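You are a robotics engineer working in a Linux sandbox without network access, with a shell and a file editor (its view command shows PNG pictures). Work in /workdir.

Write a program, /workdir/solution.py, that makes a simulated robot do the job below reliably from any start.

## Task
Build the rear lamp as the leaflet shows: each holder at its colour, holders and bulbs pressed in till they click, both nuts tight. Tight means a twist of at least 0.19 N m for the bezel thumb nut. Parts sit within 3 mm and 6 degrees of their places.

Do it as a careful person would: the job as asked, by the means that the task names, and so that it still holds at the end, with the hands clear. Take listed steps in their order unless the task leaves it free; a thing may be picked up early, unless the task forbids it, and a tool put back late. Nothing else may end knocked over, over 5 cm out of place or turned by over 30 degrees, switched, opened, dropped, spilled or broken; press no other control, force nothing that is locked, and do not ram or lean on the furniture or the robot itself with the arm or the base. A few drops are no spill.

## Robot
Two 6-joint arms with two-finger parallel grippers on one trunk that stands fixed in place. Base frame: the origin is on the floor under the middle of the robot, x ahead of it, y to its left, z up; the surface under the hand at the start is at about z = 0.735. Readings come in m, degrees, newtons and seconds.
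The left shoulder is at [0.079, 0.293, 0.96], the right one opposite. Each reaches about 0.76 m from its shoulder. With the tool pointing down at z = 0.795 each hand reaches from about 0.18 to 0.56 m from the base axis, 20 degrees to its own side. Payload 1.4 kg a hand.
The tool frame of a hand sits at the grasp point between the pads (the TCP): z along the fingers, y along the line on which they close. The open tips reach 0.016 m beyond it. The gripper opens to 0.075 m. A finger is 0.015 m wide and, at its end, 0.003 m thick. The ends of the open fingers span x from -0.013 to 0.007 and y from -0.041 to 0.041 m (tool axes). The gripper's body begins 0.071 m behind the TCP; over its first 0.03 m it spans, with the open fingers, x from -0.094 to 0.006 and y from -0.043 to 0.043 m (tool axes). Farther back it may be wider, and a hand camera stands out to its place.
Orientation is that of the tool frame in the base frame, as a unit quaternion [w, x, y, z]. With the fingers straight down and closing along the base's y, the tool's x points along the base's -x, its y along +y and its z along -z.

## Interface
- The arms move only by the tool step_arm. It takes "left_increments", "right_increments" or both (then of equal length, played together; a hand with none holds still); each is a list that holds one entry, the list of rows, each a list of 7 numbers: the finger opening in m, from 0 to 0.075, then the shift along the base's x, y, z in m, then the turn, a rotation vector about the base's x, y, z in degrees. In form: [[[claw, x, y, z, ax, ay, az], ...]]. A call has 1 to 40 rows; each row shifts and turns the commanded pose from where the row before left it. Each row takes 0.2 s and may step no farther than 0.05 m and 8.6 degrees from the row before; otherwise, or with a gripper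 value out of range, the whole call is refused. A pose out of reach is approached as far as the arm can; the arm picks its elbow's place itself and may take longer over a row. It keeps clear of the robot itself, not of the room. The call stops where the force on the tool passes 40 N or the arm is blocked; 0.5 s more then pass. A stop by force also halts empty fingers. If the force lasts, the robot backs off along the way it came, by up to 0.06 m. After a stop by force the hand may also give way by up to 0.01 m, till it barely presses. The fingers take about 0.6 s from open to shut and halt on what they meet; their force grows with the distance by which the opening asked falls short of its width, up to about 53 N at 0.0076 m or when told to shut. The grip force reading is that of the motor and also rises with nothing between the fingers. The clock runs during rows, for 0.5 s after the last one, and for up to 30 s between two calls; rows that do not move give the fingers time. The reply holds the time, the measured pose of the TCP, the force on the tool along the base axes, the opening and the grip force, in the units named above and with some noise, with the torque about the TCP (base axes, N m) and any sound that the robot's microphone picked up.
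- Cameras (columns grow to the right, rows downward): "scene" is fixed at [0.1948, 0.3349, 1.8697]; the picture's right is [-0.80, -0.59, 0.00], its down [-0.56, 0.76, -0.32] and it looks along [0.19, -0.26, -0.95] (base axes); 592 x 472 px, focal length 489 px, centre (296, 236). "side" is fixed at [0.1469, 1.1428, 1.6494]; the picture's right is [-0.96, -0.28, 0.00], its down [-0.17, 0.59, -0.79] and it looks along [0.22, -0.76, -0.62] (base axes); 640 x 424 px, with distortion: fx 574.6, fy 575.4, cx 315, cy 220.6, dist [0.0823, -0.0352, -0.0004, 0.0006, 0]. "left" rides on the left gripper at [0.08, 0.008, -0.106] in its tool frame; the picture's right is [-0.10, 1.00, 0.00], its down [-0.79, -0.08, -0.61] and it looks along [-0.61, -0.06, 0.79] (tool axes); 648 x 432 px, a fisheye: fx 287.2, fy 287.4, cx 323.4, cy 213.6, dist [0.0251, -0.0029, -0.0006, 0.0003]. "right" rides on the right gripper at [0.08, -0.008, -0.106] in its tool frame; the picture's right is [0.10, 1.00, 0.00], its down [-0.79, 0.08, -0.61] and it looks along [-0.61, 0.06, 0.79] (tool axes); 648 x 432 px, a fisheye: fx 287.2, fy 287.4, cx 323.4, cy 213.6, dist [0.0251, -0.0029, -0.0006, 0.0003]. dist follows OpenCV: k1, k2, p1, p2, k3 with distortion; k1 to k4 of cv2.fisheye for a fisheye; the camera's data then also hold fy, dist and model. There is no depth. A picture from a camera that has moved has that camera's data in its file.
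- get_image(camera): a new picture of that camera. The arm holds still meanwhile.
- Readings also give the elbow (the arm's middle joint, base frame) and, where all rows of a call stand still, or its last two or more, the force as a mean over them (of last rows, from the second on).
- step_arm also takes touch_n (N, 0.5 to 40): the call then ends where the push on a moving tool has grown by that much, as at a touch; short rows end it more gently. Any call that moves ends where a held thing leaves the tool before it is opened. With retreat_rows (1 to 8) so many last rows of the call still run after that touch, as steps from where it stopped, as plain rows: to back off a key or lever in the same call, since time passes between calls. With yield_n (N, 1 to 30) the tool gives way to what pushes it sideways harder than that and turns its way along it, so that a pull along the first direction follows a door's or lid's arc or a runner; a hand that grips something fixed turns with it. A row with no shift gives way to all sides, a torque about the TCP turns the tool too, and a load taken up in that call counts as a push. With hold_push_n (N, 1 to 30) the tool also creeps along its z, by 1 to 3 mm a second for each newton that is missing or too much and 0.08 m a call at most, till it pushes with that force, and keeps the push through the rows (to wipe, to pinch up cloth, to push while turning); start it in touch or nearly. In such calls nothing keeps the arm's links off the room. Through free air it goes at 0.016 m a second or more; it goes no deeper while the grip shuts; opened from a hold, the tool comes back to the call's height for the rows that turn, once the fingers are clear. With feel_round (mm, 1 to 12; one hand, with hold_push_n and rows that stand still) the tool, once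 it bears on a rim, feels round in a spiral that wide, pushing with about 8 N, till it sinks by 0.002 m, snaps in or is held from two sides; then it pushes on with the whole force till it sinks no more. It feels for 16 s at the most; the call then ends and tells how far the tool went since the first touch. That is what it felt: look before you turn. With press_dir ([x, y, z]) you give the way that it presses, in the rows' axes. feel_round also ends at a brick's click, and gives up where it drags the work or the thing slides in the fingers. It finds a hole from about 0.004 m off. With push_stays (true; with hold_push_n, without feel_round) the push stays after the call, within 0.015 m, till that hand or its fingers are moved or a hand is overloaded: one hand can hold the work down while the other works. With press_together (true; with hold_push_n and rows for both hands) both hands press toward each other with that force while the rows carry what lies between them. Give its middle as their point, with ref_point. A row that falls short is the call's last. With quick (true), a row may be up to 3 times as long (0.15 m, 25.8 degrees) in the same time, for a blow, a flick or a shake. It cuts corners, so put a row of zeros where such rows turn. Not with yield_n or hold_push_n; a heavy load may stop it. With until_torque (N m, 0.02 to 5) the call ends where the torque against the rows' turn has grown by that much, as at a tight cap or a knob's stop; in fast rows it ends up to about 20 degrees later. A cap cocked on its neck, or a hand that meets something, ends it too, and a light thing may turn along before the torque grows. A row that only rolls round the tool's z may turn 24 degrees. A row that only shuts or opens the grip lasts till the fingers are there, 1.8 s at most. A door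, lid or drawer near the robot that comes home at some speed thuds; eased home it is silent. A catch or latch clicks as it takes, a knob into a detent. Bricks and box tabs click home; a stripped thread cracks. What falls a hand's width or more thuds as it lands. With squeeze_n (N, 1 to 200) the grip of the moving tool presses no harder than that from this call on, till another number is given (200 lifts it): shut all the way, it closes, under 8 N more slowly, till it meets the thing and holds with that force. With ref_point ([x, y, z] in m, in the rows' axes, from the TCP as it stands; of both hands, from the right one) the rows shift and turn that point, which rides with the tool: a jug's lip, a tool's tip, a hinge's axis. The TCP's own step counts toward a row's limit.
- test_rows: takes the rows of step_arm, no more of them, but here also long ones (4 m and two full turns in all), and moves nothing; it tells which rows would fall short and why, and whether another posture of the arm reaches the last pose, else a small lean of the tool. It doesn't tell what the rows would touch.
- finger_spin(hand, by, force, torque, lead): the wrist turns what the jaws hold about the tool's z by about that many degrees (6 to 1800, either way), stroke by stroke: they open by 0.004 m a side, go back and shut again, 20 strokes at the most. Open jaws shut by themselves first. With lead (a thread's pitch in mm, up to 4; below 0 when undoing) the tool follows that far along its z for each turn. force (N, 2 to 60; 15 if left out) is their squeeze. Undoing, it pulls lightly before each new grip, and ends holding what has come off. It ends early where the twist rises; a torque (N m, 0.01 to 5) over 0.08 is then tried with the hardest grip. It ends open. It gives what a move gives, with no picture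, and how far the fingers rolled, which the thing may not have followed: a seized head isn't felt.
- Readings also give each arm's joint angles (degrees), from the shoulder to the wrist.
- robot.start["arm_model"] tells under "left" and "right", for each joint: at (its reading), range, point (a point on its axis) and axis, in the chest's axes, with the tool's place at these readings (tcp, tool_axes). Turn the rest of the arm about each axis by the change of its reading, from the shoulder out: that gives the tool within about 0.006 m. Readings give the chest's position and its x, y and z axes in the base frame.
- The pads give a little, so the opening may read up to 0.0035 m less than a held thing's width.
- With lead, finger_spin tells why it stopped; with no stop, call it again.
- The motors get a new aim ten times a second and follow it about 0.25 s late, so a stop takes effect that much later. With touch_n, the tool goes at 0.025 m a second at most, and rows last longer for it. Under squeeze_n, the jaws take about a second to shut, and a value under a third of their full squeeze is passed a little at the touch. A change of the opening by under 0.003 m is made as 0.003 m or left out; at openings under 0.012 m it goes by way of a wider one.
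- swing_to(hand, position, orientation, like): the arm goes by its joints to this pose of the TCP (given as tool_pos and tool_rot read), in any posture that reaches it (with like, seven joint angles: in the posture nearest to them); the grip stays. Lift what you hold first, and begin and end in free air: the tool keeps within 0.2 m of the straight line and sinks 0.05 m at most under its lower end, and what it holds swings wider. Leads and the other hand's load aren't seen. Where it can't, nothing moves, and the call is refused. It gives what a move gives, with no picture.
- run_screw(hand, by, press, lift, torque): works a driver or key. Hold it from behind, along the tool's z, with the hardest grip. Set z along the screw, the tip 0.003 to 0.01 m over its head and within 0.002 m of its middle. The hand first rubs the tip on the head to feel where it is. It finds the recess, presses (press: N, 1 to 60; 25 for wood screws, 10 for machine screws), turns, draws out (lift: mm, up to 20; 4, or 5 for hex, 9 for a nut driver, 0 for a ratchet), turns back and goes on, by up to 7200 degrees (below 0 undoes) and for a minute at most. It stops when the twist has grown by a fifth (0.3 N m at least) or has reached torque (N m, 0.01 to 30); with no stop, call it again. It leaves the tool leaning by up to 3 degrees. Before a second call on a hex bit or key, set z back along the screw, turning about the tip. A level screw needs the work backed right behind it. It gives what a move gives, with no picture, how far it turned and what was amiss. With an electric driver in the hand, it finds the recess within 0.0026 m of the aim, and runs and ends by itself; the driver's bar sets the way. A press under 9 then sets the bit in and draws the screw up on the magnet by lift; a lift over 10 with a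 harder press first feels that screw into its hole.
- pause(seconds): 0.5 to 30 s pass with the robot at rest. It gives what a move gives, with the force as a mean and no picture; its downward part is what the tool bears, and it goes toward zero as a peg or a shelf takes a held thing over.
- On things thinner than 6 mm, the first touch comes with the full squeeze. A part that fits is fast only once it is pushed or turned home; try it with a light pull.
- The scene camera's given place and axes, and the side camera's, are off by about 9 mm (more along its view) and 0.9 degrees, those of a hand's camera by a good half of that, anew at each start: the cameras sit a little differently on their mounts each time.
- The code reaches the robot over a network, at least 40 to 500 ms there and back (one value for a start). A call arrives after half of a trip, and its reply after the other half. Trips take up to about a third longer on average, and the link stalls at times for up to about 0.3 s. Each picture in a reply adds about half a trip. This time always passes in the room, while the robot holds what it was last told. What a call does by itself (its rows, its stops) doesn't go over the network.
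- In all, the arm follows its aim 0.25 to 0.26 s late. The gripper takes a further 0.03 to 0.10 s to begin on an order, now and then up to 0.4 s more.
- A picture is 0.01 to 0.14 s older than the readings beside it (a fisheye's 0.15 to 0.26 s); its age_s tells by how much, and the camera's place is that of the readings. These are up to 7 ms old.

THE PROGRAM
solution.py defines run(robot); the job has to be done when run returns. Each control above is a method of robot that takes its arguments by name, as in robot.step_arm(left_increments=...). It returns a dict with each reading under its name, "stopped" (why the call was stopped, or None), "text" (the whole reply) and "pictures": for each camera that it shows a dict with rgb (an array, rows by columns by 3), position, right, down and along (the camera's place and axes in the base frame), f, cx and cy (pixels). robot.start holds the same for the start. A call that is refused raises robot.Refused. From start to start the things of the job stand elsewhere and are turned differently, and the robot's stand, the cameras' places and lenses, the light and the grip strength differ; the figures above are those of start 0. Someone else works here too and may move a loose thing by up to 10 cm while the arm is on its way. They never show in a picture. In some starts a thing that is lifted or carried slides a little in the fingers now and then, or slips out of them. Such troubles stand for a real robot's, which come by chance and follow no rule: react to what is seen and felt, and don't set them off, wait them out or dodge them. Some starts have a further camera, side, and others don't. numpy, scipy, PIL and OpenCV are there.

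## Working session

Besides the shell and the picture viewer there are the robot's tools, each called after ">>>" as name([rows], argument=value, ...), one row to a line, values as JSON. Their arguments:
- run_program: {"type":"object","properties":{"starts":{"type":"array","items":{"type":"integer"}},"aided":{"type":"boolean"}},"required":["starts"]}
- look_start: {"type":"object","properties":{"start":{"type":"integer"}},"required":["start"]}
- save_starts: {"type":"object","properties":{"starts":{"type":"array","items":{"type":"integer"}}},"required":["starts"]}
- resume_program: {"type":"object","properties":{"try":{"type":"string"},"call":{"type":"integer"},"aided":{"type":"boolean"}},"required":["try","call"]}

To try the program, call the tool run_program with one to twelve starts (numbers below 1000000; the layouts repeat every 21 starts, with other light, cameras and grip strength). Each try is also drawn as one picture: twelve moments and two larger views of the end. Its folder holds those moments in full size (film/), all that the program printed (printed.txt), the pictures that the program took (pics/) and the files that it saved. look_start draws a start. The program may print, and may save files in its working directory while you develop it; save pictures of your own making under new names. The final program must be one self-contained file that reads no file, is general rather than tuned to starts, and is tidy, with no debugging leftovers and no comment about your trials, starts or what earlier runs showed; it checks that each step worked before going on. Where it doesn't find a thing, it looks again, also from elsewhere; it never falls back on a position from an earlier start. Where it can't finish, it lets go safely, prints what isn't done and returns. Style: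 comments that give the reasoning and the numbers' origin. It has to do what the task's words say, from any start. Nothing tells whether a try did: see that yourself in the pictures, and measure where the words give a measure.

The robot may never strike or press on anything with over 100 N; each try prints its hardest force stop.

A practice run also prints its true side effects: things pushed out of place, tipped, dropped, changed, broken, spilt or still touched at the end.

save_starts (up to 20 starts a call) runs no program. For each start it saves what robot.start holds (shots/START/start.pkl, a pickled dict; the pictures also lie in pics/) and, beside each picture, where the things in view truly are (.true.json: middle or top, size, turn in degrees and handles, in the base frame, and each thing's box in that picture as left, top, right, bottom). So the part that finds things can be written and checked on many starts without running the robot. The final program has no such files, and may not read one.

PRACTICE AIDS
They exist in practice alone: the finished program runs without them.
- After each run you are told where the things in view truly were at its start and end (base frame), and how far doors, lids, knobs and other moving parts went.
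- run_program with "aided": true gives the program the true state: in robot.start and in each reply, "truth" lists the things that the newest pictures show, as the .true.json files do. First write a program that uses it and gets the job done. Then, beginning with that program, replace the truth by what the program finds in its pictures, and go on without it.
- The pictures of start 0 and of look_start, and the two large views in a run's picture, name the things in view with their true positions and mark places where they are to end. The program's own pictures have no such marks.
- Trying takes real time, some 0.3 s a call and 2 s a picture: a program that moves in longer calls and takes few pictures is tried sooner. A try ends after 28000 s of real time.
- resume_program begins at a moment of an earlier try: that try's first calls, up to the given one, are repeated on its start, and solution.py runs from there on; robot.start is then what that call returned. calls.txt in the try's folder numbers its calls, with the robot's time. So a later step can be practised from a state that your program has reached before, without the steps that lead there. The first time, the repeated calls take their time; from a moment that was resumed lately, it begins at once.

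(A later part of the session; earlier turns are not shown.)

View /workdir/runs/039_start237/film.png

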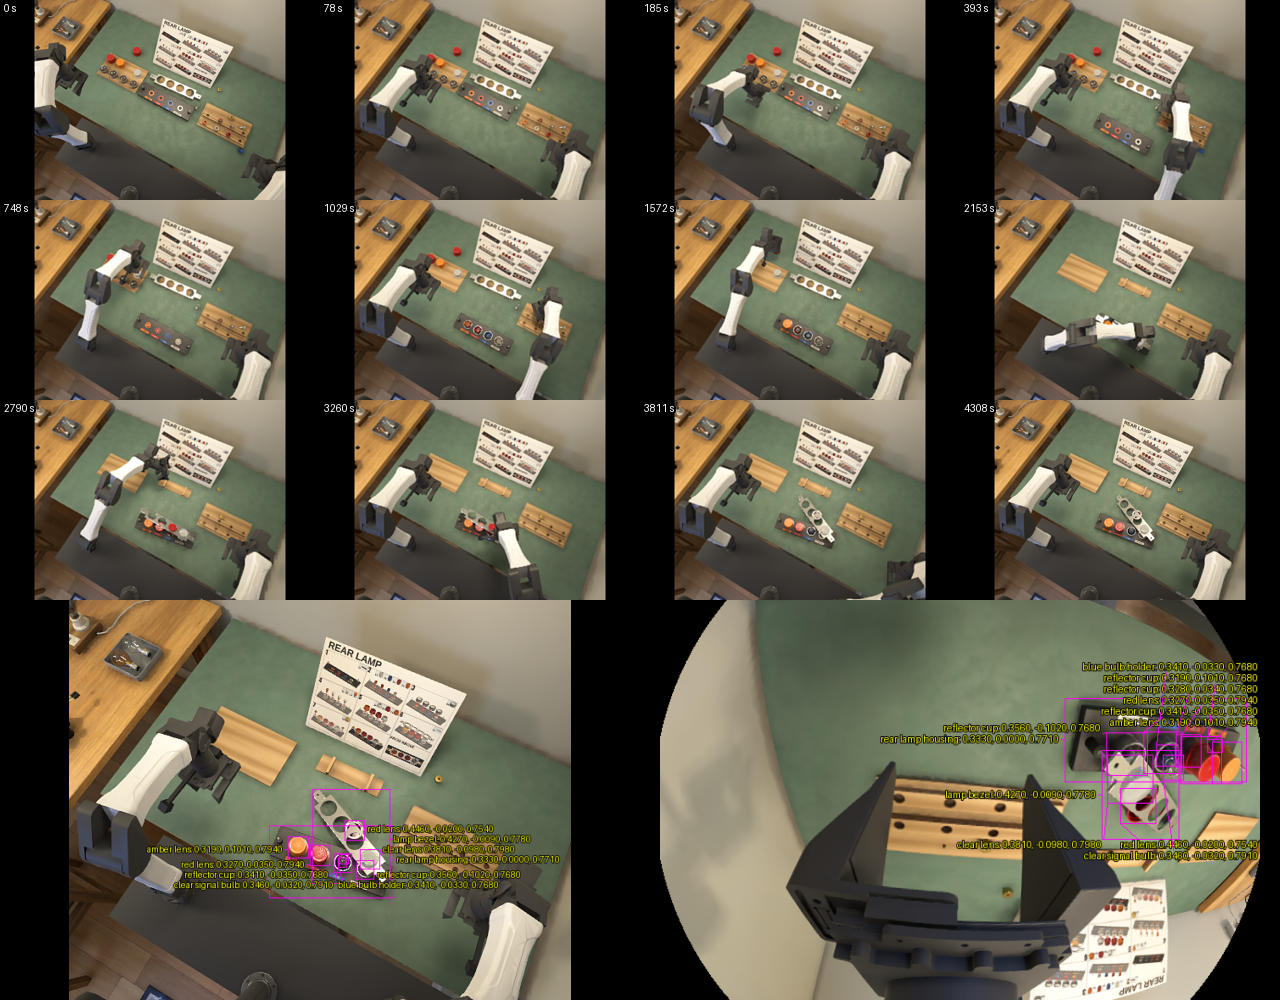

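```bash
cd /workdir; ls; ls tmp | head -50; wc -l src/*.py; cat dev/R.sh; cat dev/L.sh
```

```text
dev
pics
runs
shots
solution.py
src
start0
tmp
1460.pkl
a.png
a.txt
b.png
b.txt
ba1_005_start0.pkl
ba1_005_start13.pkl
ba1_006_start13.pkl
bulbs0.pkl
bulbs1.pkl
cal2_005_start0.pkl
cal2_005_start13.pkl
cal_005_start0.pkl
cal_005_start13.pkl
data
layout
layout_bak
m.png
m0.png
m1.png
m2.png
m3.png
o1
o1.txt
o2
o2.txt
parts0.pkl
prof
runs
src_bak_028
src_bak_034
src_bak_035
src_bak_036
x4.out
x4a.out
x4b.out
y1.log
y1a.out
y1b.out
y2_a.png
y2_b.png
y3a.out
y3b.out
   248 src/p1_arm.py
   228 src/p2_view.py
   280 src/p3_shape.py
   150 src/p4_parts.py
   129 src/p5_find.py
   357 src/p5b_parts.py
   155 src/p6_rig.py
   384 src/p7_plan.py
   211 src/p8_eyes.py
   598 src/p9_job.py
  2740 total
#!/bin/bash
# R.sh run from to [width]
awk -v a=$2 -v b=$3 '{n=substr($1,2)+0; if(n>=a&&n<=b)print}' /workdir/runs/$1*/out.txt | sed -e 's/  */ /g' | cut -c1-${4:-190}
#!/bin/bash
grep -E "checkpoint|TROUBLE|   at |SEAT|purpose|plate|across|web|SLID$|>>|tighten|stir|AIM|MOVED|FINISH|grip (left|right)" /workdir/runs/$1*/out.txt | grep -v "heard: snap$" | cut -c1-${2:-170}
```

```bash
cd /workdir; dev/R.sh 039_start237 1100 1425 220 | grep -v "head pan" | head -220
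```

```text
[1100] lowered 42 [-1.41 2.01 -0.68 0.09 0.25 0.38] lag [ 0.41 -1.35 -0.08 0.05 -0.24 -0.02]
[1101] sight q [-25.33 65.14 45.12 40.78 14.44 24.66] 0.86 368 drift [-0.13 -0.05 -1.25 -0.01 0.04 -0. ] moved in tool [-1.06 0.88 -0.18 -0.13 0. -0.17]
[1102] lowered 22 [ 0.2 -0.85 3.99 -0.09 -0.07 0.13] lag [ 0.18 -0.5 -4.11 0.15 -0.17 -0.15]
[1103] sight q [-25.41 66.73 45.38 38.67 14.48 24.7 ] 0.82 365 drift [ 0.19 0.08 -0.17 0.05 -0.04 0.01] moved in tool [ 1.56 -0.59 0.49 0.18 0.01 0.08]
[1104] hover 2 [-0.03 0.47 0.51]
[1106] lowered 0 [-0.81 0.55 -1.94 0.19 0.07 -0.12] lag [-0.22 -0.97 -4.07 -0.05 0.44 -0.28]
[1108] shut 18.20 of 18.00 59.30 [-0.52 0.14 -1.94 -0.12 0.1 -0.32]
[1110] in hand 0.77 [ 0.4 -0.04 -0.32 0.03 0.05 -0.06] 
[1112] in hand 0.85 [ 0.6 0.01 -0.46 0.15 0.12 0.07] 
[1115] lowered -1 [ 0.46 0.68 2.59 0. -0.28 0.09] lag [ 3.4 1.03 -1.35 0.33 -0.55 0.14]
[1117] checkpoint bezel staged
[1127] plate 5 0.24 [315.72 363.66 744. ] -58.59 [0.61 0.55 0.48 0.06 0.06 0.12]
[1157] plate 20 0.89 [321.08 359.62 735. ] -58.20 [0.34 0.36 0.38 0.13 0.04 0.1 ]
[1157] across 0.16
[1159] lowered 42 [ 0.53 -0.17 0.85 -0.01 0.24 0.17] lag [-0.75 -0.47 -0.97 -0.38 -0.31 0.11]
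[1160] sight q [ 24.19 14.2 136. 27.99 -1.41 98.02] 0.87 244 drift [-0.23 0.08 0.56 -0.16 -0.02 -0.01] moved in tool [ 0.82 -0.75 0.59 0.03 -0.17 -0.17]
[1161] lowered 22 [-0.63 -0.44 -1.35 -0.13 -0.19 0.02] lag [-0.16 -0.07 0.37 -0.26 -0.1 0.1 ]
[1162] sight q [ 24.12 18.42 137.89 21.6 -1.54 98.08] 0.81 200 drift [-0.05 0.08 -0. -0.04 -0.04 0. ] moved in tool [ 0.27 -0.01 -0.4 -0.01 0.1 0.04]
[1166] hover 0 [-0.22 -0.28 -0.2 ]
[1168] lowered 0 [-0.41 -0.11 0.27 0.16 0.09 -0.02] lag [-0.71 -0.37 -1.36 -0.47 -0.06 -0.09]
[1170] shut 65.80 of 66.00 59.20 [-0.21 -0.22 0.17 0.11 -0.02 -0.12]
[1172] in hand 0.85 [-0.61 -0.03 0.2 0.16 0.13 0.09] 
[1173] >> step_arm stopped in row 11 (left hand): the held thing left the tool; the commanded pose is now the measured one
[1173] TROUBLE a move was stopped (stopped in row 11 (left hand): the held thing left the tool; the commanded pose is now the measured one)
[1173] at run:1491 < go:1511 < travel:1967 < line_up:2466 < lay_bezel:2657 < put_on_bezel:2643 < work:2708
[1187] plate 6 0.74 [298.79 0.3 735. ] -90.76 [0.58 0.63 0.46 0.08 0.1 0.09]
[1187] SEAT ('lens', 'amber') -102 6 [-0.49 -0.79 -0.34 -0.55 0.48 -0.05] 0.77
[1187] SEAT ('lens', 'red') -34 6 [-0.18 0.35 -0.12 0.17 0.62 -0.15] 0.77
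[1187] SEAT ('lens', 'red') 34 6 [ 0.34 0.85 0.06 0.43 0.08 -0.51] 0.75
[1187] SEAT ('lens', 'clear') 102 6 [-0.04 -0.01 -0.36 -0.01 -0.1 -0.02] 0.87
[1216] checkpoint 16 ('bezel', 'grey') t=1990.4 real=2096 cpu=200 rss=357
[1228] plate 6 0.13 [388.04 273.8 812. ] -115.98 [0.32 0.63 0.49 0.03 0.04 0.08]
[1262] plate 23 0.67 [393.15 283.97 744. ] -107.67 [1.28 1.57 3.22 0.28 0.25 0.48]
[1262] across 0.01
[1264] lowered 42 [ 1.67 -0.49 3.39 -0.07 -0.52 -0.01] lag [-0.49 0.47 -2.74 -0.09 0.01 0.1 ]
[1265] sight q [-11.9 24.06 118.21 35.24 4.26 -95.58] 0.61 229 drift [ 0.66 -0.2 -1.72 0.43 -0.21 0.02] moved in tool [-0.36 -2.98 -1.87 0.09 -0.47 0.38]
[1266] lowered 22 [ 1. 0.54 -0.53 -0.07 -0.2 0.13] lag [-1.59 -0.08 -2.24 -0.02 0.24 -0.03]
[1267] sight q [-11.45 26.89 120.22 30.86 3.83 -96.31] 0.56 201 drift [-0.15 0.07 -2.38 0.3 -0.14 0. ] moved in tool [-0.13 1.43 -0.55 -0.04 0.06 0.05]
[1270] hover 0.50 [ 0.1 -0.4 -0.12]
[1272] lowered 0 [ 0.67 -0.42 0.24 -0.1 -0.05 -0.19] lag [-1.11 0.16 -2.18 0.05 0.3 0.03]
[1274] shut 65.80 of 66.00 59.10 [ 0.57 -0.23 0.04 -0.1 -0.06 -0.03]
[1276] SLID? 0.46 0.73 [-0.59 -0.02 -3.43 0.73 -1.32 0.12]
[1276] SLID
[1276] in hand 0.73 [ 0.16 -0.02 0.32 0.73 -1.32 0.12] 
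[1278] lowered 0 [-0.28 -1.61 1.8 -0.13 -0.02 -0.06] lag [ 0.47 0.28 -0.28 0.46 -0.31 0.24]
[1279] in hand 0.66 [ 0.28 0.12 0.26 1.31 -1.34 0.07] 
[1279] sight q [-56.55 40.67 81.06 59.39 3.72 -33.9 ] 0.48 283 drift [-0.14 0.08 0.55 0.17 -0.07 0.02] moved in tool [-0.55 0.54 0.46 0.03 -0.17 0.09]
[1280] lowered 0 [-0.57 -0.62 0.61 0.19 0. 0.1 ] lag [ 1.05 0.92 -0.87 0.29 -0.31 0.14]
[1281] in hand 0.68 [ 0.44 0.16 -0.15 0.63 -1.27 0.06] 
[1281] sight q [-56.69 41.2 82.73 57.01 4.13 -33.79] 0.53 237 drift [-0.04 0.24 0.73 0.09 -0.07 -0. ] moved in tool [-0.41 0.27 0.26 -0.08 0.17 -0.06]
[1282] hover 2 [0.15 0.38 0.66]
[1283] push 74.99 0 -> [ 0.32 0.43 2.58 0.16 -0.19 0.14] [ 0.76 -1.38 0.52] 
[1284] stir 19.00 0.00 [26.49 26.43]
[1285] stir 19.00 2.00 [25.92 25.39]
[1286] stir 19.00 3.00 [21.84 20.87]
[1287] stir 10.00 1.50 [18.42 17.92]
[1288] stir 2.00 1.50 [18.38 16.95]
[1289] stir -3.00 1.50 [17.84 16.86]
[1290] push 66.34 0 -> [-0.88 0.45 1.52 0.33 -0.01 0.01] [-1.56 2.55 -0.77] 
[1293] sight q [-56.58 40.77 79.4 61.42 4.36 -34.25] 0.77 154 drift [ 0. -0.06 -1.17 -0.25 0.01 -0.04] moved in tool [ 1.56 0.49 -1.71 -0.15 0.42 -0.25]
[1293] SEAT bezel 0 1 [ 0.04 -0.04 12.81 1.75 0.51 0.02] 0.52
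[1306] plate 6 0.71 [299.81 0.55 735. ] -90.75 [0.64 0.65 0.29 0.08 0.07 0.13]
[1306] SEAT bezel 0 6 [-0.14 0.25 11.96 0.33 -0.06 0. ] 0.30
[1306] TROUBLE a bezel does not sit right
[1306] at inspect_lamp:2400 < check_seat:2513 < lay_bezel:2670 < put_on_bezel:2643 < work:2708
[1320] plate 6 0.68 [298.67 0.36 735. ] -90.82 [0.59 0.64 0.3 0.13 0.07 0.15]
[1320] SEAT ('lens', 'amber') -102 6 [-0.01 -0.02 3.62 0.55 0.02 -0. ] 0.27
[1320] TROUBLE a lens does not sit right
[1320] at inspect_lamp:2400 < work:2700
[1334] plate 6 0.75 [299.26 0.4 735. ] -90.82 [0.96 0.77 0.46 0.09 0.08 0.06]
[1334] SEAT ('lens', 'red') -34 6 [ 0.13 -0.22 0.31 -0.01 0.34 0.12] 0.61
[1334] SEAT ('lens', 'red') 34 6 [ 0.12 -0.71 -0.06 -0.36 0.11 -0.1 ] 0.80
[1334] SEAT ('lens', 'clear') 102 6 [-0.3 -0.48 -0.45 -0.57 0.23 -0.01] 0.69
[1362] checkpoint 12 ('lens', 'amber') t=2282.8 real=2704 cpu=221 rss=357
[1371] found amber lens [295.74 95.59 792.69] tilt 15.19 merit 0.53 [-4.39 -6.78 -0.91]
[1371] grip amber lens left cost 0.46 tilt 10.30 width 50.40 opening 61.40
[1373] lowered 42 [ 1.15 -1.39 3.16 -0.53 -0.26 0.12] lag [ 0.91 0.85 -2.29 0.41 -0. -0.49]
[1374] sight q [-52.18 25.18 105.26 52.27 9.75 -46.33] 0.41 94 drift [-1.54 1.8 0.22 0.19 0.12 -0.08] moved in tool [-2.41 2.6 -0.29 -0.45 -0.07 -0.12]
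[1375] lowered 22 [ 0.88 -0.15 0.59 -0.01 -0.08 -0.15] lag [ 0.01 1. -2.9 0.42 0.08 -0.34]
[1376] sight q [-52.32 28.09 106.7 48.08 10.08 -46.5 ] 0.49 95 drift [-0.99 -0.44 0.1 0.19 -0.01 0.01] moved in tool [ 2.69 -0.49 0.68 -0.06 -0.03 -0. ]
[1381] hover 0 [ 3.24 -1.39 1.98]
[1383] lowered 0 [ 4.26 -1.97 10.37 -0.26 -1.18 -0.16] lag [-24.92 14.2 -38.98 1.82 7.71 1.02]
[1384] lowered 0 [ 4.01 -1.57 8.64 0.33 -0.98 -0.2 ] lag [-28.99 15.76 -47.75 1.51 8.69 1.23]
[1384] TROUBLE the hand has met something on its way down
[1384] at reach_for:2248 < pick_up:2265 < take:2415 < put_in:2438 < work:2708
[1398] plate 6 0.70 [299.76 0.64 735. ] -90.70 [0.67 0.64 0.25 0.09 0.07 0.14]
[1398] SEAT ('lens', 'red') -34 6 [ 0.56 0.21 0.15 0.17 -0.09 -0.3 ] 0.54
[1398] SEAT ('lens', 'red') 34 6 [-0.78 -0.03 2.99 0.05 1.57 0. ] 0.31
[1398] TROUBLE a lens does not sit right
[1398] at inspect_lamp:2400 < work:2700
[1412] plate 6 0.69 [298.68 0.49 735. ] -90.84 [0.5 0.64 0.26 0.08 0.08 0.19]
[1412] SEAT ('lens', 'red') -34 6 [ 0.71 0.41 0.36 0.61 -0.48 0.05] 0.46
[1412] SEAT ('lens', 'clear') 102 6 [ 0.42 0.63 2.9 0.6 -0.33 0.03] 0.38
[1412] TROUBLE a lens does not sit right
[1412] at inspect_lamp:2400 < work:2700
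```

```bash
cd /workdir; cat src/p9_job.py
```

```text
# ----------------------------------------------------------------------------------------------
# The job
# ----------------------------------------------------------------------------------------------

SHOWS = 0.3                     # least share of a body's edges that a picture has to bear out
Step = namedtuple("Step", "sort x")
STEPS = ([Step(("holder", colour), x) for colour, x in SOCKETS.items()]             # in the leaflet's order
         + [Step(("cup", "grey"), x) for x in SOCKETS.values()]
         + [Step(("bulb", colour), x) for colour, x in zip(("amber", "clear", "clear", "clear"), SOCKETS.values())]
         + [Step(("lens", colour), x) for colour, x in zip(("amber", "red", "red", "clear"), SOCKETS.values())]
         + [Step(("bezel", "grey"), 0)] + [Step(("nut", "brass"), x) for x in STUDS])
END = Step(("check", "last"), 0)
TIGHT = 0.19                    # N m, from the task
FIRM_READINGS = 3               # a single reading of the twist scatters by 0.04 N m
# Where a hole is tried: the pictures give it within about a millimetre, and it takes from as far.
SEEK = np.concatenate([turn(2, 2 * np.pi * (np.arange(n) + r) / n)[..., 0] * r * MM for r, n in ((0, 2), (1.3, 4), (2.5, 6))])


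class Load:
    """A body in a hand: its pose in the tool's frame as it was taken, and as it was last seen."""

    def __init__(self, body, grip, taken, lag):
        self.body, self.grip, self.taken, self.held = body, grip, taken, taken
        self.lag = lag                   # of the tool, before the load last touched anything

    @property
    def skin(self):
        return self.held.out(self.body.skin)

    def tool_for(self, place):
        return place @ self.held.inv()

    def fitted(self, view, others, guess, start):
        tool, body = view.tool, self.body
        body.pose = tool @ guess
        body.expect([1 * MM, 0.4 * MM, 1 * MM], [1 * DEG, 1.5 * DEG, 1 * DEG], tool.R).pose = tool @ start
        fit([view], [body], others, (3, 2), view_sd=FIXED)
        view.put(tool)
        return agreement([view], body, others)[0], tool.inv() @ body.pose

    def follow(self, view, others):
        """Finds the body between the fingers. The pads hold it on their middle plane, in which it
        may slide and turn. One camera hardly sees a slide along its line of sight, so one that goes
        the way its weight pulls is taken to be the likeliest; and only a much better fit is believed."""
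        body, tool, centre = self.body, view.tool, self.held.out(self.grip.hold.out([0, 0, TIP / 2]))
        share, held = self.fitted(view, others, self.taken, self.held)
        slides, tries = grid(span(9 * MM, 0.75 * MM), [0], np.arange(-6, 13, 0.75) * MM), []
        price = (0.01 * np.linalg.norm(slides, axis=1) - 0.006 * slides @ unit(-tool.R[2] * [1, 0, 1])) / MM
        for pitch in span(8 * DEG, 4 * DEG):
            turned = Pose(centre, turn(1, pitch)) @ Pose(-centre) @ self.held
            body.pose = tool @ turned
            score = support([view], body, slides @ tool.R.T, others) - price - 0.008 * abs(pitch) / DEG
            tries.append((score.max(), turned.shifted(slides[score.argmax()])))
        start = max(tries, key=lambda t: t[0])[1]
        if np.linalg.norm(start.p - held.p) > 1.5 * MM:
            better, slid = self.fitted(view, others, start, start)
            log("SLID?", share, better, slid.minus(self.held) / s6)   #D
            if better > max(share + 0.15, 0.5):
                log("SLID")   #D
                share, held, self.taken = better, slid, start
        self.held, body.pose = held, tool @ held
        log("in hand", share, self.held.minus(self.taken) / s6, dbg.truth(body, tool))   #D
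        return share


class Job(Bench):
    def __init__(self, robot):
        super().__init__(robot)
        self.loads = {}                  # by hand
        self.placed = {}                 # what has gone into the lamp, by step

    # ---- handling --------------------------------------------------------------------------

    def lower(self, hand, goal, heights):
        """Comes down in steps, each of which makes up for what the last one missed."""
        for height in heights:
            self.rig.line(hand, goal.shifted(way_out(goal) * height * MM), 8 * MM if height > 10 else 4 * MM)
        log("   lowered", heights[-1], self.rig.tool(hand).minus(goal.shifted(way_out(goal) * heights[-1] * MM)) / s6, "lag", self.rig.lag(hand) / s6)   #D

    def rise(self, hand, height):
        """Goes up by this much, or as far as the arm reaches."""
        tool = self.rig.tool(hand)
        way = [pose for pose in between(tool, tool.shifted(way_out(tool) * height), 5 * MM) if self.arms[hand].slack(pose) > -2 * DEG]
        if way:
            self.rig.line(hand, way[-1], 6 * MM)

    def reach_for(self, body, grip, alone=True):
        """Brings the open fingers round a body, looking twice on the way that it is still there."""
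        hand, goal = grip.hand, lambda: body.pose @ grip.hold
        self.travel(hand, goal().shifted(way_out(goal()) * 55 * MM), alone=alone)
        self.rig.opening[hand] = grip.opening
        for heights in ((42,), (22,)):
            self.lower(hand, goal(), heights)
            if isinstance(body, Part):           # the furniture round it keeps a small part's edges from being mistaken
                bodies = [body.expect([1 * MM, 1 * MM, 0.3 * MM], [1 * DEG] * 3)]
                bodies += [piece.expect_level(0.3 * MM, 0.1 * DEG) for piece in self.furniture() if piece.distance(body.middle) < 0.06]
            else:
                bodies = [body.expect_level(2 * MM, 1 * DEG)]
            if self.sight(hand, bodies) < SHOWS * (0.7 if body.shape is BULB else 1):         # glass has faint edges
                raise Trouble("the thing is no longer where it was")
        self.hover(hand, goal(), 11 * MM)
        self.lower(hand, goal(), (4, 0))
        if (self.rig.tool(hand).p - goal().p)[2] > 2 * MM:
            self.lower(hand, goal(), (0,))
        if (self.rig.tool(hand).p - goal().p)[2] > 3 * MM:
            raise Trouble("the hand has met something on its way down")

    def shut(self, body, grip, squeeze):
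        hand = grip.hand
        self.rig.set_fingers(hand, 0, squeeze_n=squeeze)
        self.rig.set_fingers(hand, 0)
        log("shut", self.rig.width(hand) / MM, "of", grip.width / MM, self.rig.reply[hand + "_grasp_force"], self.rig.tool(hand).minus(body.pose @ grip.hold) / s6)   #D
        self.loads[hand] = Load(body, grip, self.rig.tool(hand).inv() @ body.pose, self.rig.lag(hand))
        if not self.holds(hand):
            raise Trouble("the fingers did not get a proper hold")
        return self.loads[hand]

    def holds(self, hand):
        """The pads give by up to 3.5 mm (task sheet)."""
        return -5 * MM < self.rig.width(hand) - self.loads[hand].grip.width < 2.5 * MM

    def pick_up(self, body, grip, squeeze):
        self.reach_for(body, grip)
        load = self.shut(body, grip, squeeze)
        load.taken = load.held = load.taken.shifted(-EY * load.taken.out(grip.hold.p)[1])       # the pads centre it
        self.room.bodies.remove(body)
        self.rise(grip.hand, 45 * MM)
        self.check_load(grip.hand)
        return load

    def check_load(self, hand):
        view = self.rig.look(hand)
        shown = self.holds(hand) and self.loads[hand].follow(view, self.fitted()) > 0.2
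        snap("hand", view, [self.loads[hand].body], (), view.tool.out([0, 0, 0.01]), 90)   #D
        if not shown:
            raise Trouble("the thing has slipped in the fingers")
        return view

    def let_go(self, hand):
        """Opens as far as there is room, and leaves upward."""
        rig, load = self.rig, self.loads.pop(hand)
        tool = rig.tool(hand)
        load.body.pose = tool @ load.held
        openings = np.minimum(load.grip.width + np.array([AMPLE, 14 * MM, LET_GO]), WIDE)
        free = lambda opening: self.room.clearance(rig.arms[hand], stack([tool]), opening + FLICK, without=[load.body])[0] > 3 * MM
        rig.set_fingers(hand, next(filter(free, openings), openings[-1]))
        if load.body not in self.room.bodies:
            self.room.bodies.append(load.body)
        self.rise(hand, 40 * MM)

    def set_down(self, hand, place):
        load = self.loads[hand]
        self.travel(hand, load.tool_for(place.shifted(EZ * 35 * MM)), load.skin)
        self.check_load(hand)
        self.lower(hand, load.tool_for(place), (15, 6, -1))
        self.let_go(hand)

    def recover(self):
        """Frees the hands after a step has gone wrong, and lifts them clear."""
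        for hand in HANDS:
            load = self.loads.get(hand)
            if load and load.body in self.room.bodies:         # it has not been lifted, or it is in the lamp
                self.ease(hand)
                self.let_go(hand)
            elif load:
                self.rig.set_fingers(hand, 0)
                if self.rig.width(hand) > 4 * MM:
                    self.rise(hand, 40 * MM)
                    self.lay_aside(hand)
                else:                                          # lost: it will be looked for straight below
                    body, pose = self.loads.pop(hand).body, self.rig.tool(hand) @ load.held
                    drops = np.outer(np.arange(0, 0.4, 2 * MM), -EZ)
                    body.pose = pose.shifted(drops[np.argmax(room_distance(pose.out(body.skin) + drops[:, None], self.room.bodies).min(1) < -1 * MM)])
                    self.room.bodies.append(body)
            if lowest(stack([self.rig.tool(hand)]), WIDE)[0] < OVER_PARTS:
                self.rise(hand, 30 * MM)

    def lay_aside(self, hand):
        """Sets whatever is in the hand down on bare table, just as it hangs."""
        load, arm, tool = self.loads[hand], self.arms[hand], self.rig.tool(hand)
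        R = turn(2, SPINS) @ tool.R @ load.held.R
        lows = Pose(R=R).out(load.body.skin)[..., 2].min(1)
        places = Pose(free_spot(self.room, [arm]) - (R @ load.body.shape.middle) * [1, 1, 0] - EZ * lows[:, None], R)
        places = bezel_spots(self.room, [arm], self.bezel)[0] if load.body is self.bezel else places
        goals = load.tool_for(places)
        goals = goals.shifted(EZ * max(0, 1 * MM - lowest(goals, load.grip.width).min()))
        for k in np.argsort(self.room.strain(arm, goals.shifted(EZ * 3 * MM), load.grip.width))[:8]:
            with suppress(NoWay):
                self.travel(hand, goals[k].shifted(EZ * 35 * MM), load.skin)
                self.lower(hand, goals[k], (15, 6, 1))
                break
        else:                            # with no way to such a place, straight down till it touches
            below = tool.shifted(-EZ * lowest(stack([tool]), load.grip.width, load.skin)[0])
            self.rig.play({hand: [self.rig.command_for(hand, pose) for pose in between(tool, below, 4 * MM)]}, touch_n=7)
        self.let_go(hand)

    # ---- the housing -----------------------------------------------------------------------

    def bring_housing(self):
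        """Where it lies, the arms cannot press straight down on the sockets. Both hands carry it
        by its posts to the place between them that each reaches from end to end."""
        rig, housing, home = self.rig, self.housing, self.clear_home()
        posts = [self.post_grip(hand, home) for hand in HANDS]
        for grip in posts:
            self.reach_for(housing, grip, alone=grip is posts[0])
        loads = [self.shut(housing, grip, 200) for grip in posts]
        stops = [housing.pose, housing.pose.shifted(EZ * 55 * MM), home.shifted(EZ * 55 * MM), home.shifted(EZ * 8 * MM), home]
        for start, goal, pace in zip(stops, stops[1:], (6 * MM, 12 * MM, 6 * MM, 2 * MM)):
            stopped = rig.play({load.grip.hand: [rig.command_for(load.grip.hand, load.tool_for(pose), load.lag)
                                                 for pose in between(start, goal, pace) + [goal]] for load in loads})
            log("carry", [rig.tool(l.grip.hand).minus(l.tool_for(goal))[:3] / MM for l in loads], [rig.width(h) for h in HANDS])   #D
            if stopped:                  # a hand has lost its hold: set the housing down where it is
                now = rig.tool(loads[0].grip.hand) @ loads[0].held
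                home = flat(*now.p[:2], TABLE, now.yaw)
                rig.play({load.grip.hand: [rig.command_for(load.grip.hand, load.tool_for(pose), load.lag)
                                           for pose in between(now, home.shifted(EZ * 10 * MM), 4 * MM)] for load in loads})
                break
        for hand in HANDS:
            rig.set_fingers(hand, 40 * MM)
        self.loads, housing.pose = {}, home
        self.ride()
        for hand in HANDS:
            self.rise(hand, 65 * MM)

    def clear_home(self):
        """Chooses the place for the housing, and takes away any part that lies there."""
        homes = [flat(x, y, TABLE, np.sign(self.housing.pose.yaw) * np.pi / 2) for x, y in grid([0.30, 0.29, 0.28, 0.31, 0.27], [0, -0.015, 0.015])]
        gap = lambda home, body: Body(HOUSING, home).distance(body.pose.out(body.skin)).min()
        free = [min(gap(home, body) for body in self.room.others(self.housing, *self.fitted())) for home in homes]
        home = homes[np.argmax(np.minimum(free, 30 * MM))]
        log("home", home.p, np.array(free) / MM)   #D
        for part in [part for part in self.loose() if gap(home, part) < 10 * MM]:
            self.clear_away(part)
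        return home

    def post_grip(self, hand, home):
        housing, arm = self.housing, self.arms[hand]
        x = max(STUDS, key=lambda x: SIDE[hand] * housing.pose.out([x * MM, 0, 0])[1])
        holds = grips(np.array([x, 0, 37]) * MM, 9 * MM, span(50 * DEG, 10 * DEG) - housing.pose.yaw, span(40 * DEG, 5 * DEG))
        cost, opening = taking(self.room, arm, housing, holds, 18 * MM)
        k = np.argmin(cost + self.room.strain(arm, home @ holds, 30 * MM, [housing, *self.fitted()]))
        if not np.isfinite(cost[k]):
            raise Trouble("the housing's posts are out of reach")
        return Grip(hand, holds[k], 18 * MM, opening[k])

    def inspect_lamp(self):
        """Makes sure that the housing is where both arms can work on it, and that the parts which
        only lie in it are still in their places."""
        views = self.find_plate(self.housing, 0.07)
        x, y, _ = self.housing.pose.p
        if not (0.255 < x < 0.33 and abs(y) < 0.05 and abs(self.housing.pose.R[0, 0]) < 0.2 or self.bezel.place):
            self.bring_housing()
            views = self.find_plate(self.housing, 0.07)
        steps = [step for step in STEPS if step in self.placed]
        for step in steps:
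            if step.sort[0] == steps[-1].sort[0] and step.sort[0] not in CLICKING and not self.sits(views, self.placed[step]):
                self.strike_off(step)
                raise Trouble(f"a {step.sort[0]} does not sit right")

    # ---- round parts -----------------------------------------------------------------------
< truncated lines 261-323 >
...e is LENS else 16) * MM
        self.travel(hand, goal.shifted(EZ * (first + 15 * MM)), load.skin)
        for height in (first, entry + 7 * MM):
            self.lower(hand, goal.shifted(EZ * height), (0,))
            goal = self.take_aim(hand, place)
        return goal

    def assemble(self, step, hand, place, loosely):
        part, heard = self.loads[hand].body, self.rig.clicks
        kind = part.kind
        goal = self.insert(hand, place)
        self.enter(step, part, place)
        if kind.name in CLICKING and not loosely:
            self.press(hand, goal, heard)
        else:
            self.ease(hand)
        if kind.name == "nut":
            self.screw(hand)
        self.let_go(hand)
        if kind.name not in CLICKING:
            self.check_seat(hand, step)
        elif self.rig.clicks == heard:
            part.pose = (self.housing.pose @ place).shifted(EZ * max(part.pose.p[2] - TABLE - kind.seat, kind.stands))
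            self.make_fast(step, part, place)

    def make_fast(self, step, part, seat):
        """Finishes with a part that stands in its seat: an upright grip presses or screws it home."""
        kind, heard, height = part.kind, self.rig.clicks, max(part.pose.p[2] - TABLE - part.kind.seat, 0)
        self.enter(step, part, seat.shifted(EZ * height))
        if kind.name in (*CLICKING, "nut"):
            grip = upright_grip(self.room, self.arms.values(), part)
            hand = grip.hand
            self.reach_for(part, grip)
            self.shut(part, grip, kind.squeeze)
            if kind.name == "nut":
                self.screw(hand)
            else:
                self.press(hand, self.rig.tool(hand).shifted(-EZ * height), heard)
                if self.rig.clicks == heard and height > 1.2 * MM:          # else it had clicked before
                    raise Trouble(f"the {part} does not click")
            self.let_go(hand)
        self.enter(step, part, seat)

    def check_seat(self, hand, step):
        """One picture from where the hand has let go; if that leaves a doubt, the whole lamp is inspected."""
        view = self.rig.look(hand)
        self.sight(hand, [self.housing.expect_level(1.5 * MM, 0.5 * DEG)], view)
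        if not self.sits([view], self.placed[step]):
            self.inspect_lamp()

    def sits(self, views, body):
        """Measures how a part sits, against limits a little inside the task's 3 mm and 6 degrees."""
        shifts = span(12 * MM, 0.75 * MM)[:, None] * EZ
        if body.shape is NUT and dbg.short(): return True   #D
        body.pose = body.pose.shifted(shifts[support(views, body, shifts, self.room.bodies).argmax()])
        body.expect([0.7 * MM, 0.7 * MM, 3 * MM], [3 * DEG] * 3)
        fit(views, [body, self.housing.expect_level(0.5 * MM, 0.2 * DEG)], self.room.bodies, (3, 2))
        off, share = body.pose.minus(self.housing.pose @ body.place), agreement(views, body, self.room.bodies)[0]
        log("SEAT", getattr(body, "sort", "bezel"), round(body.place.p[0] / MM), len(views), off / s6, share)   #D
        snap("seat", views[0], [body], self.room.bodies, body.middle, 70 if body is not self.bezel else 200)   #D
        self.ride()
        return share > SHOWS and np.linalg.norm(off[:3]) < 2.5 * MM and np.linalg.norm(off[3:5]) < 5 * DEG

    def push(self, hand, goal, newtons):
        """Leads the load to where it is with the tool at this pose, and on with this force."""
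        load = self.loads[hand]
        stopped = self.rig.push(hand, goal, load.lag, newtons, (goal @ load.held).out(load.body.shape.middle))
        log("   push", ((goal @ load.held).p[2] - TABLE) / MM, newtons, "->", (self.rig.tool(hand) @ load.held).minus(goal @ load.held) / s6, self.rig.force(hand), stopped or "")   #D
        return stopped

    def ease(self, hand):
        """Takes the force off, or the hand would spring down as it opens."""
        self.push(hand, self.rig.tool(hand), 0)

    def insert(self, hand, place):
        """Feels for the way in, and lets the part down till it stands. Returns the tool's pose for the
        part's place, as it has been felt."""
        rig, load, kind = self.rig, self.loads[hand], self.loads[hand].body.kind
        entry, newtons = kind.entry - kind.seat, 9 if kind.name == "holder" else 2.5       # a holder fits tightly
        goal = self.line_up(hand, place, entry)
        for offset in SEEK:
            target = goal.shifted(offset)
            self.hover(hand, target, entry + 2.5 * MM)
            load.lag = rig.lag(hand)
            self.push(hand, target.shifted(EZ * (entry - 2 * MM)), 0)
            for height in [*np.arange(entry - 7 * MM, kind.stands + 1 * MM, -7 * MM), kind.stands]:
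                self.push(hand, target.shifted(EZ * height), newtons)
                off = rig.tool(hand).p - target.p
                if off[2] > min(height + 4 * MM, entry - 3 * MM):
                    break
                target = target.shifted(off * [0.5, 0.5, 0])
            else:
                return target
            self.push(hand, target.shifted(EZ * (entry + 8 * MM)), 0)
            goal = self.take_aim(hand, place)
        raise Trouble(f"the {load.body} does not go in")

    def press(self, hand, goal, heard):
        """Presses harder and harder till there is a click beyond those heard; push fits take up to
        25 N (task sheet)."""
        for newtons in (10, 15, 20, 25, 30, 35):
            if self.push(hand, goal, newtons) or self.rig.clicks > heard:
                break
        self.ease(hand)

    def hover(self, hand, goal, height):
        """Each move ends about 0.7 mm off by chance, so it is repeated till it has come out well."""
        for above in (2, 1, 0.5, 0, 0):
            self.rig.line(hand, goal.shifted(EZ * (height + above * MM)), 3 * MM)
            off = self.rig.tool(hand).p - goal.p - EZ * height
            if np.linalg.norm(off[:2]) < 0.7 * MM and off[2] < 2 * MM:
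                break
        log("   hover", above, off / MM)   #D

    # ---- the nuts --------------------------------------------------------------------------

    def screw(self, hand):
        """The thread takes about six turns. They are made in strokes of half a turn, with the
        fingers opening only a little in between, since a lens stands 35 mm from the stud."""
        rig, load = self.rig, self.loads[hand]
        kind, centre, firm = load.body.kind, (rig.tool(hand) @ load.held).p, 0
        stroke = stroke_round(self.arms[hand], kind, np.r_[centre[:2], TABLE + kind.seat + 1.5 * MM])
        reached = lambda: np.argmin([np.linalg.norm(pose.minus(rig.tool(hand))[3:]) for pose in stroke])
        for _ in range(24):
            rig.opening[hand] = NUT_OPENING
            back = [rig.command_for(hand, pose) for pose in stroke[reached()::-1]]
            rig.run({hand: [rig.aim[hand]] * 2 + back + back[-1:]})
            rig.line(hand, stroke[0], 3 * MM)
            firm += self.tighten(hand) if self.twist(hand, stroke) else 0
            if firm >= FIRM_READINGS:
                return
            if dbg.short(): return   #D
        raise Trouble("the nut does not get tight")

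    def twist(self, hand, poses):
        """One stroke with the hardest grip, bearing down a little. Returns whether the nut has begun
        to resist. The twist is not watched in the first rows, where the joint's friction reverses."""
        rig = self.rig
        path = [rig.command_for(hand, pose.shifted(-EZ * 2 * MM)) for pose in poses]
        rig.opening[hand] = 0.0
        rig.run({hand: [rig.aim[hand]] * 3 + path[:3]}, squeeze_n=200)
        log("   regrip", rig.width(hand) / MM, rig.tool(hand).minus(poses[2]) / s6, rig.twist(hand))   #D
        if not self.holds(hand):
            raise Trouble("the nut is no longer between the fingers")
        resists = rig.twist(hand) > 0.18 or rig.play({hand: path[3:] + path[-1:]}, until_torque=0.15) or rig.twist(hand) > 0.18
        log("   twist", rig.tool(hand).minus(poses[-1]) / s6, rig.reply[hand + "_ft_torque"], rig.force(hand), rig.reply["t"])   #D
        return resists

    def tighten(self, hand):
        """Turns on in small steps, in which the twist grows by about 0.1 N m in 40 degrees. Returns how
        often it has read well over what the task asks: a free nut reads up to 0.11 N m from friction."""
        rig, firm = self.rig, 0
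        start, lag = rig.tool(hand), rig.lag(hand) * [1, 1, 1, 1, 1, 0]
        for angle in np.arange(3, 31, 3) * DEG:
            pose = start.nudged(np.r_[-EZ * MM, -EZ * angle])
            if self.arms[hand].slack(pose) < 0 or firm == FIRM_READINGS:
                break
            rig.run({hand: [rig.command_for(hand, pose, lag)] * 3})
            firm += rig.twist(hand) > TIGHT + 0.14
            log("   tighten", rig.twist(hand))   #D
        self.ease(hand)
        return firm

    # ---- the bezel -------------------------------------------------------------------------

    def put_on_bezel(self, step):
        """On the lamp the lenses fill its holes, so it has to be held across its width. An arm can
        do that only near by: from the rest it is first fetched by its middle web."""
        bezel, arms = self.bezel, self.arms.values()
        for _ in range(2):
            self.find_plate(bezel, 0.1, (0, BOARD_TOP, BEZEL_LIES, POST_TOP, STUD_TOP))
            places = self.housing.pose @ flat(0, 0, POST_TOP * MM) @ Pose(np.zeros((2, 3)), turn(2, [0, np.pi]))
            cost, grip, place = plan_carry(self.room, arms, bezel, ACROSS_BEZEL, 66 * MM, places)
            log("across", cost)   #D
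            if np.linalg.norm(bezel.pose.p - places.p[0]) < 2.5 * MM:          # it has fallen into its seat
                return self.enter(step, bezel, self.housing.pose.inv() @ bezel.pose)
            if cost < 8:
                self.pick_up(bezel, grip, 200)
                return self.lay_bezel(step, grip.hand, self.housing.pose.inv() @ place)
            cost, grip, place = plan_carry(self.room, arms, bezel, BY_WEB, 18 * MM, *bezel_spots(self.room, arms, bezel))
            log("web", cost, place and place.p, place and place.yaw / DEG)   #D
            if grip is None:
                break
            self.pick_up(bezel, grip, 200)
            self.set_down(grip.hand, place)
            dbg.keep(self, "bezel staged")   #D
        raise Trouble("the bezel cannot be gripped")

    def lay_bezel(self, step, hand, place):
        """The studs have 0.75 mm of play in their holes, too little to hit every time. So the bezel
        rests lightly on them and is stirred in widening circles till both its ends have sunk."""
        rig, load, entry = self.rig, self.loads[hand], (STUD_TOP - POST_TOP) * MM
        goal = self.line_up(hand, place, entry)
        self.hover(hand, goal, entry + 3 * MM)
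        load.lag = rig.lag(hand)
        self.push(hand, goal.shifted(EZ * (entry - 2 * MM)), 0)
        if not any(self.stir(hand, goal, entry - 9 * MM, radius * MM) < entry - 4.5 * MM for radius in (0, 2, 3, 4, 5)):
            self.push(hand, goal.shifted(EZ * (entry + 10 * MM)), 0)
            raise Trouble("the bezel does not go over the studs")
        felt = goal.nudged(rig.tool(hand).minus(goal) * [1, 1, 0, 0, 0, 1])
        self.enter(step, self.bezel, place)
        for height in (10, 2, -3):
            self.stir(hand, felt, height * MM, 1.5 * MM)
        self.ease(hand)
        self.let_go(hand)
        self.check_seat(hand, step)

    def stir(self, hand, goal, height, radius):
        """Two circles at this height over the goal, in which the bezel also swings its ends by about
        as much. Returns how high its higher end is then."""
        rig, load = self.rig, self.loads[hand]
        steps = [np.r_[radius * np.cos(a), radius * np.sin(a), height, 0, 0, 5 * radius * np.sin(2.5 * a)]
                 for a in np.arange(24 if radius else 1) * np.pi / 6] + [np.r_[0, 0, height, 0, 0, 0]] * 2
        rig.run({hand: [rig.command_for(hand, goal.nudged(step), load.lag) for step in steps]})
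        holes = np.outer(STUDS, EX) * MM
        log("   stir", height / MM, radius / MM, ((rig.tool(hand) @ load.held).out(holes) - (goal @ load.held).out(holes)) / MM @ EZ)   #D
        return ((rig.tool(hand) @ load.held).out(holes) - (goal @ load.held).out(holes))[:, 2].max()

    # ---- all of it -------------------------------------------------------------------------

    def undone(self):
        return [step for step in STEPS if step not in self.placed] + [END]

    def work(self):
        """Goes through the steps. The lamp is inspected before each new layer and at the end; after a
        mishap the hands are freed, and both the lamp and the place of the mishap are looked at anew."""
        setbacks, inspected, mishaps = Counter(), None, []
        while True:
            step = self.undone()[0]
            try:
                self.recover()
                if not self.room.bodies:
                    self.survey()
                    dbg.keep(self, "surveyed")   #D
                elif inspected != step.sort[0]:
                    self.inspect_lamp()
                    inspected = step.sort[0]
                elif mishaps:
                    self.search(mishaps.pop(), 0.11)
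                elif step is END:
                    return
                else:
                    dbg.keep(self, f"{STEPS.index(step)} {step.sort} t={self.rig.reply['t']} {dbg.clock()}")   #D
                    self.put_on_bezel(step) if step.sort[0] == "bezel" else self.put_in(step, setbacks[step])
                    self.room.shunned = []
                    dbg.monitor(self)   #D
            except (Trouble, ValueError) as trouble:           # ValueError: a picture gave nothing to fit
                log("TROUBLE", trouble); dbg.trace(trouble); dbg.monitor(self)   #D
                self.strike_off(step)
                setbacks[step] += 3 if isinstance(trouble, Missing) else 1
                if setbacks[step] >= 7:
                    raise Trouble(trouble)
                tools = [self.rig.tool(hand) for hand in HANDS if hand not in self.parked]
                inspected, mishaps = None, [tool.p for tool in tools[:1]]
                self.room.shunned += tools

    def withdraw(self):
        """Sets down whatever is held and takes both hands away, as far as that can be done."""
        for move in (self.recover, lambda: self.park("left"), lambda: self.park("right")) * 2:
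            try:
                move()
            except (Trouble, ValueError) as trouble:
                print("While withdrawing:", trouble)


def run(robot):
    job = Job(robot)
    job = dbg.resume(job, robot)   #D
    if dbg.experiment(job, globals()): return   #D
    try:
        job.work()
        print("The lamp is built.")
    except Trouble as trouble:
        print(f"Stopped, because {trouble}. Not done:", ", ".join(" ".join(sort[::-1]) for sort, _ in job.undone()))
    job.withdraw()
    dbg.finish(job)   #D
```

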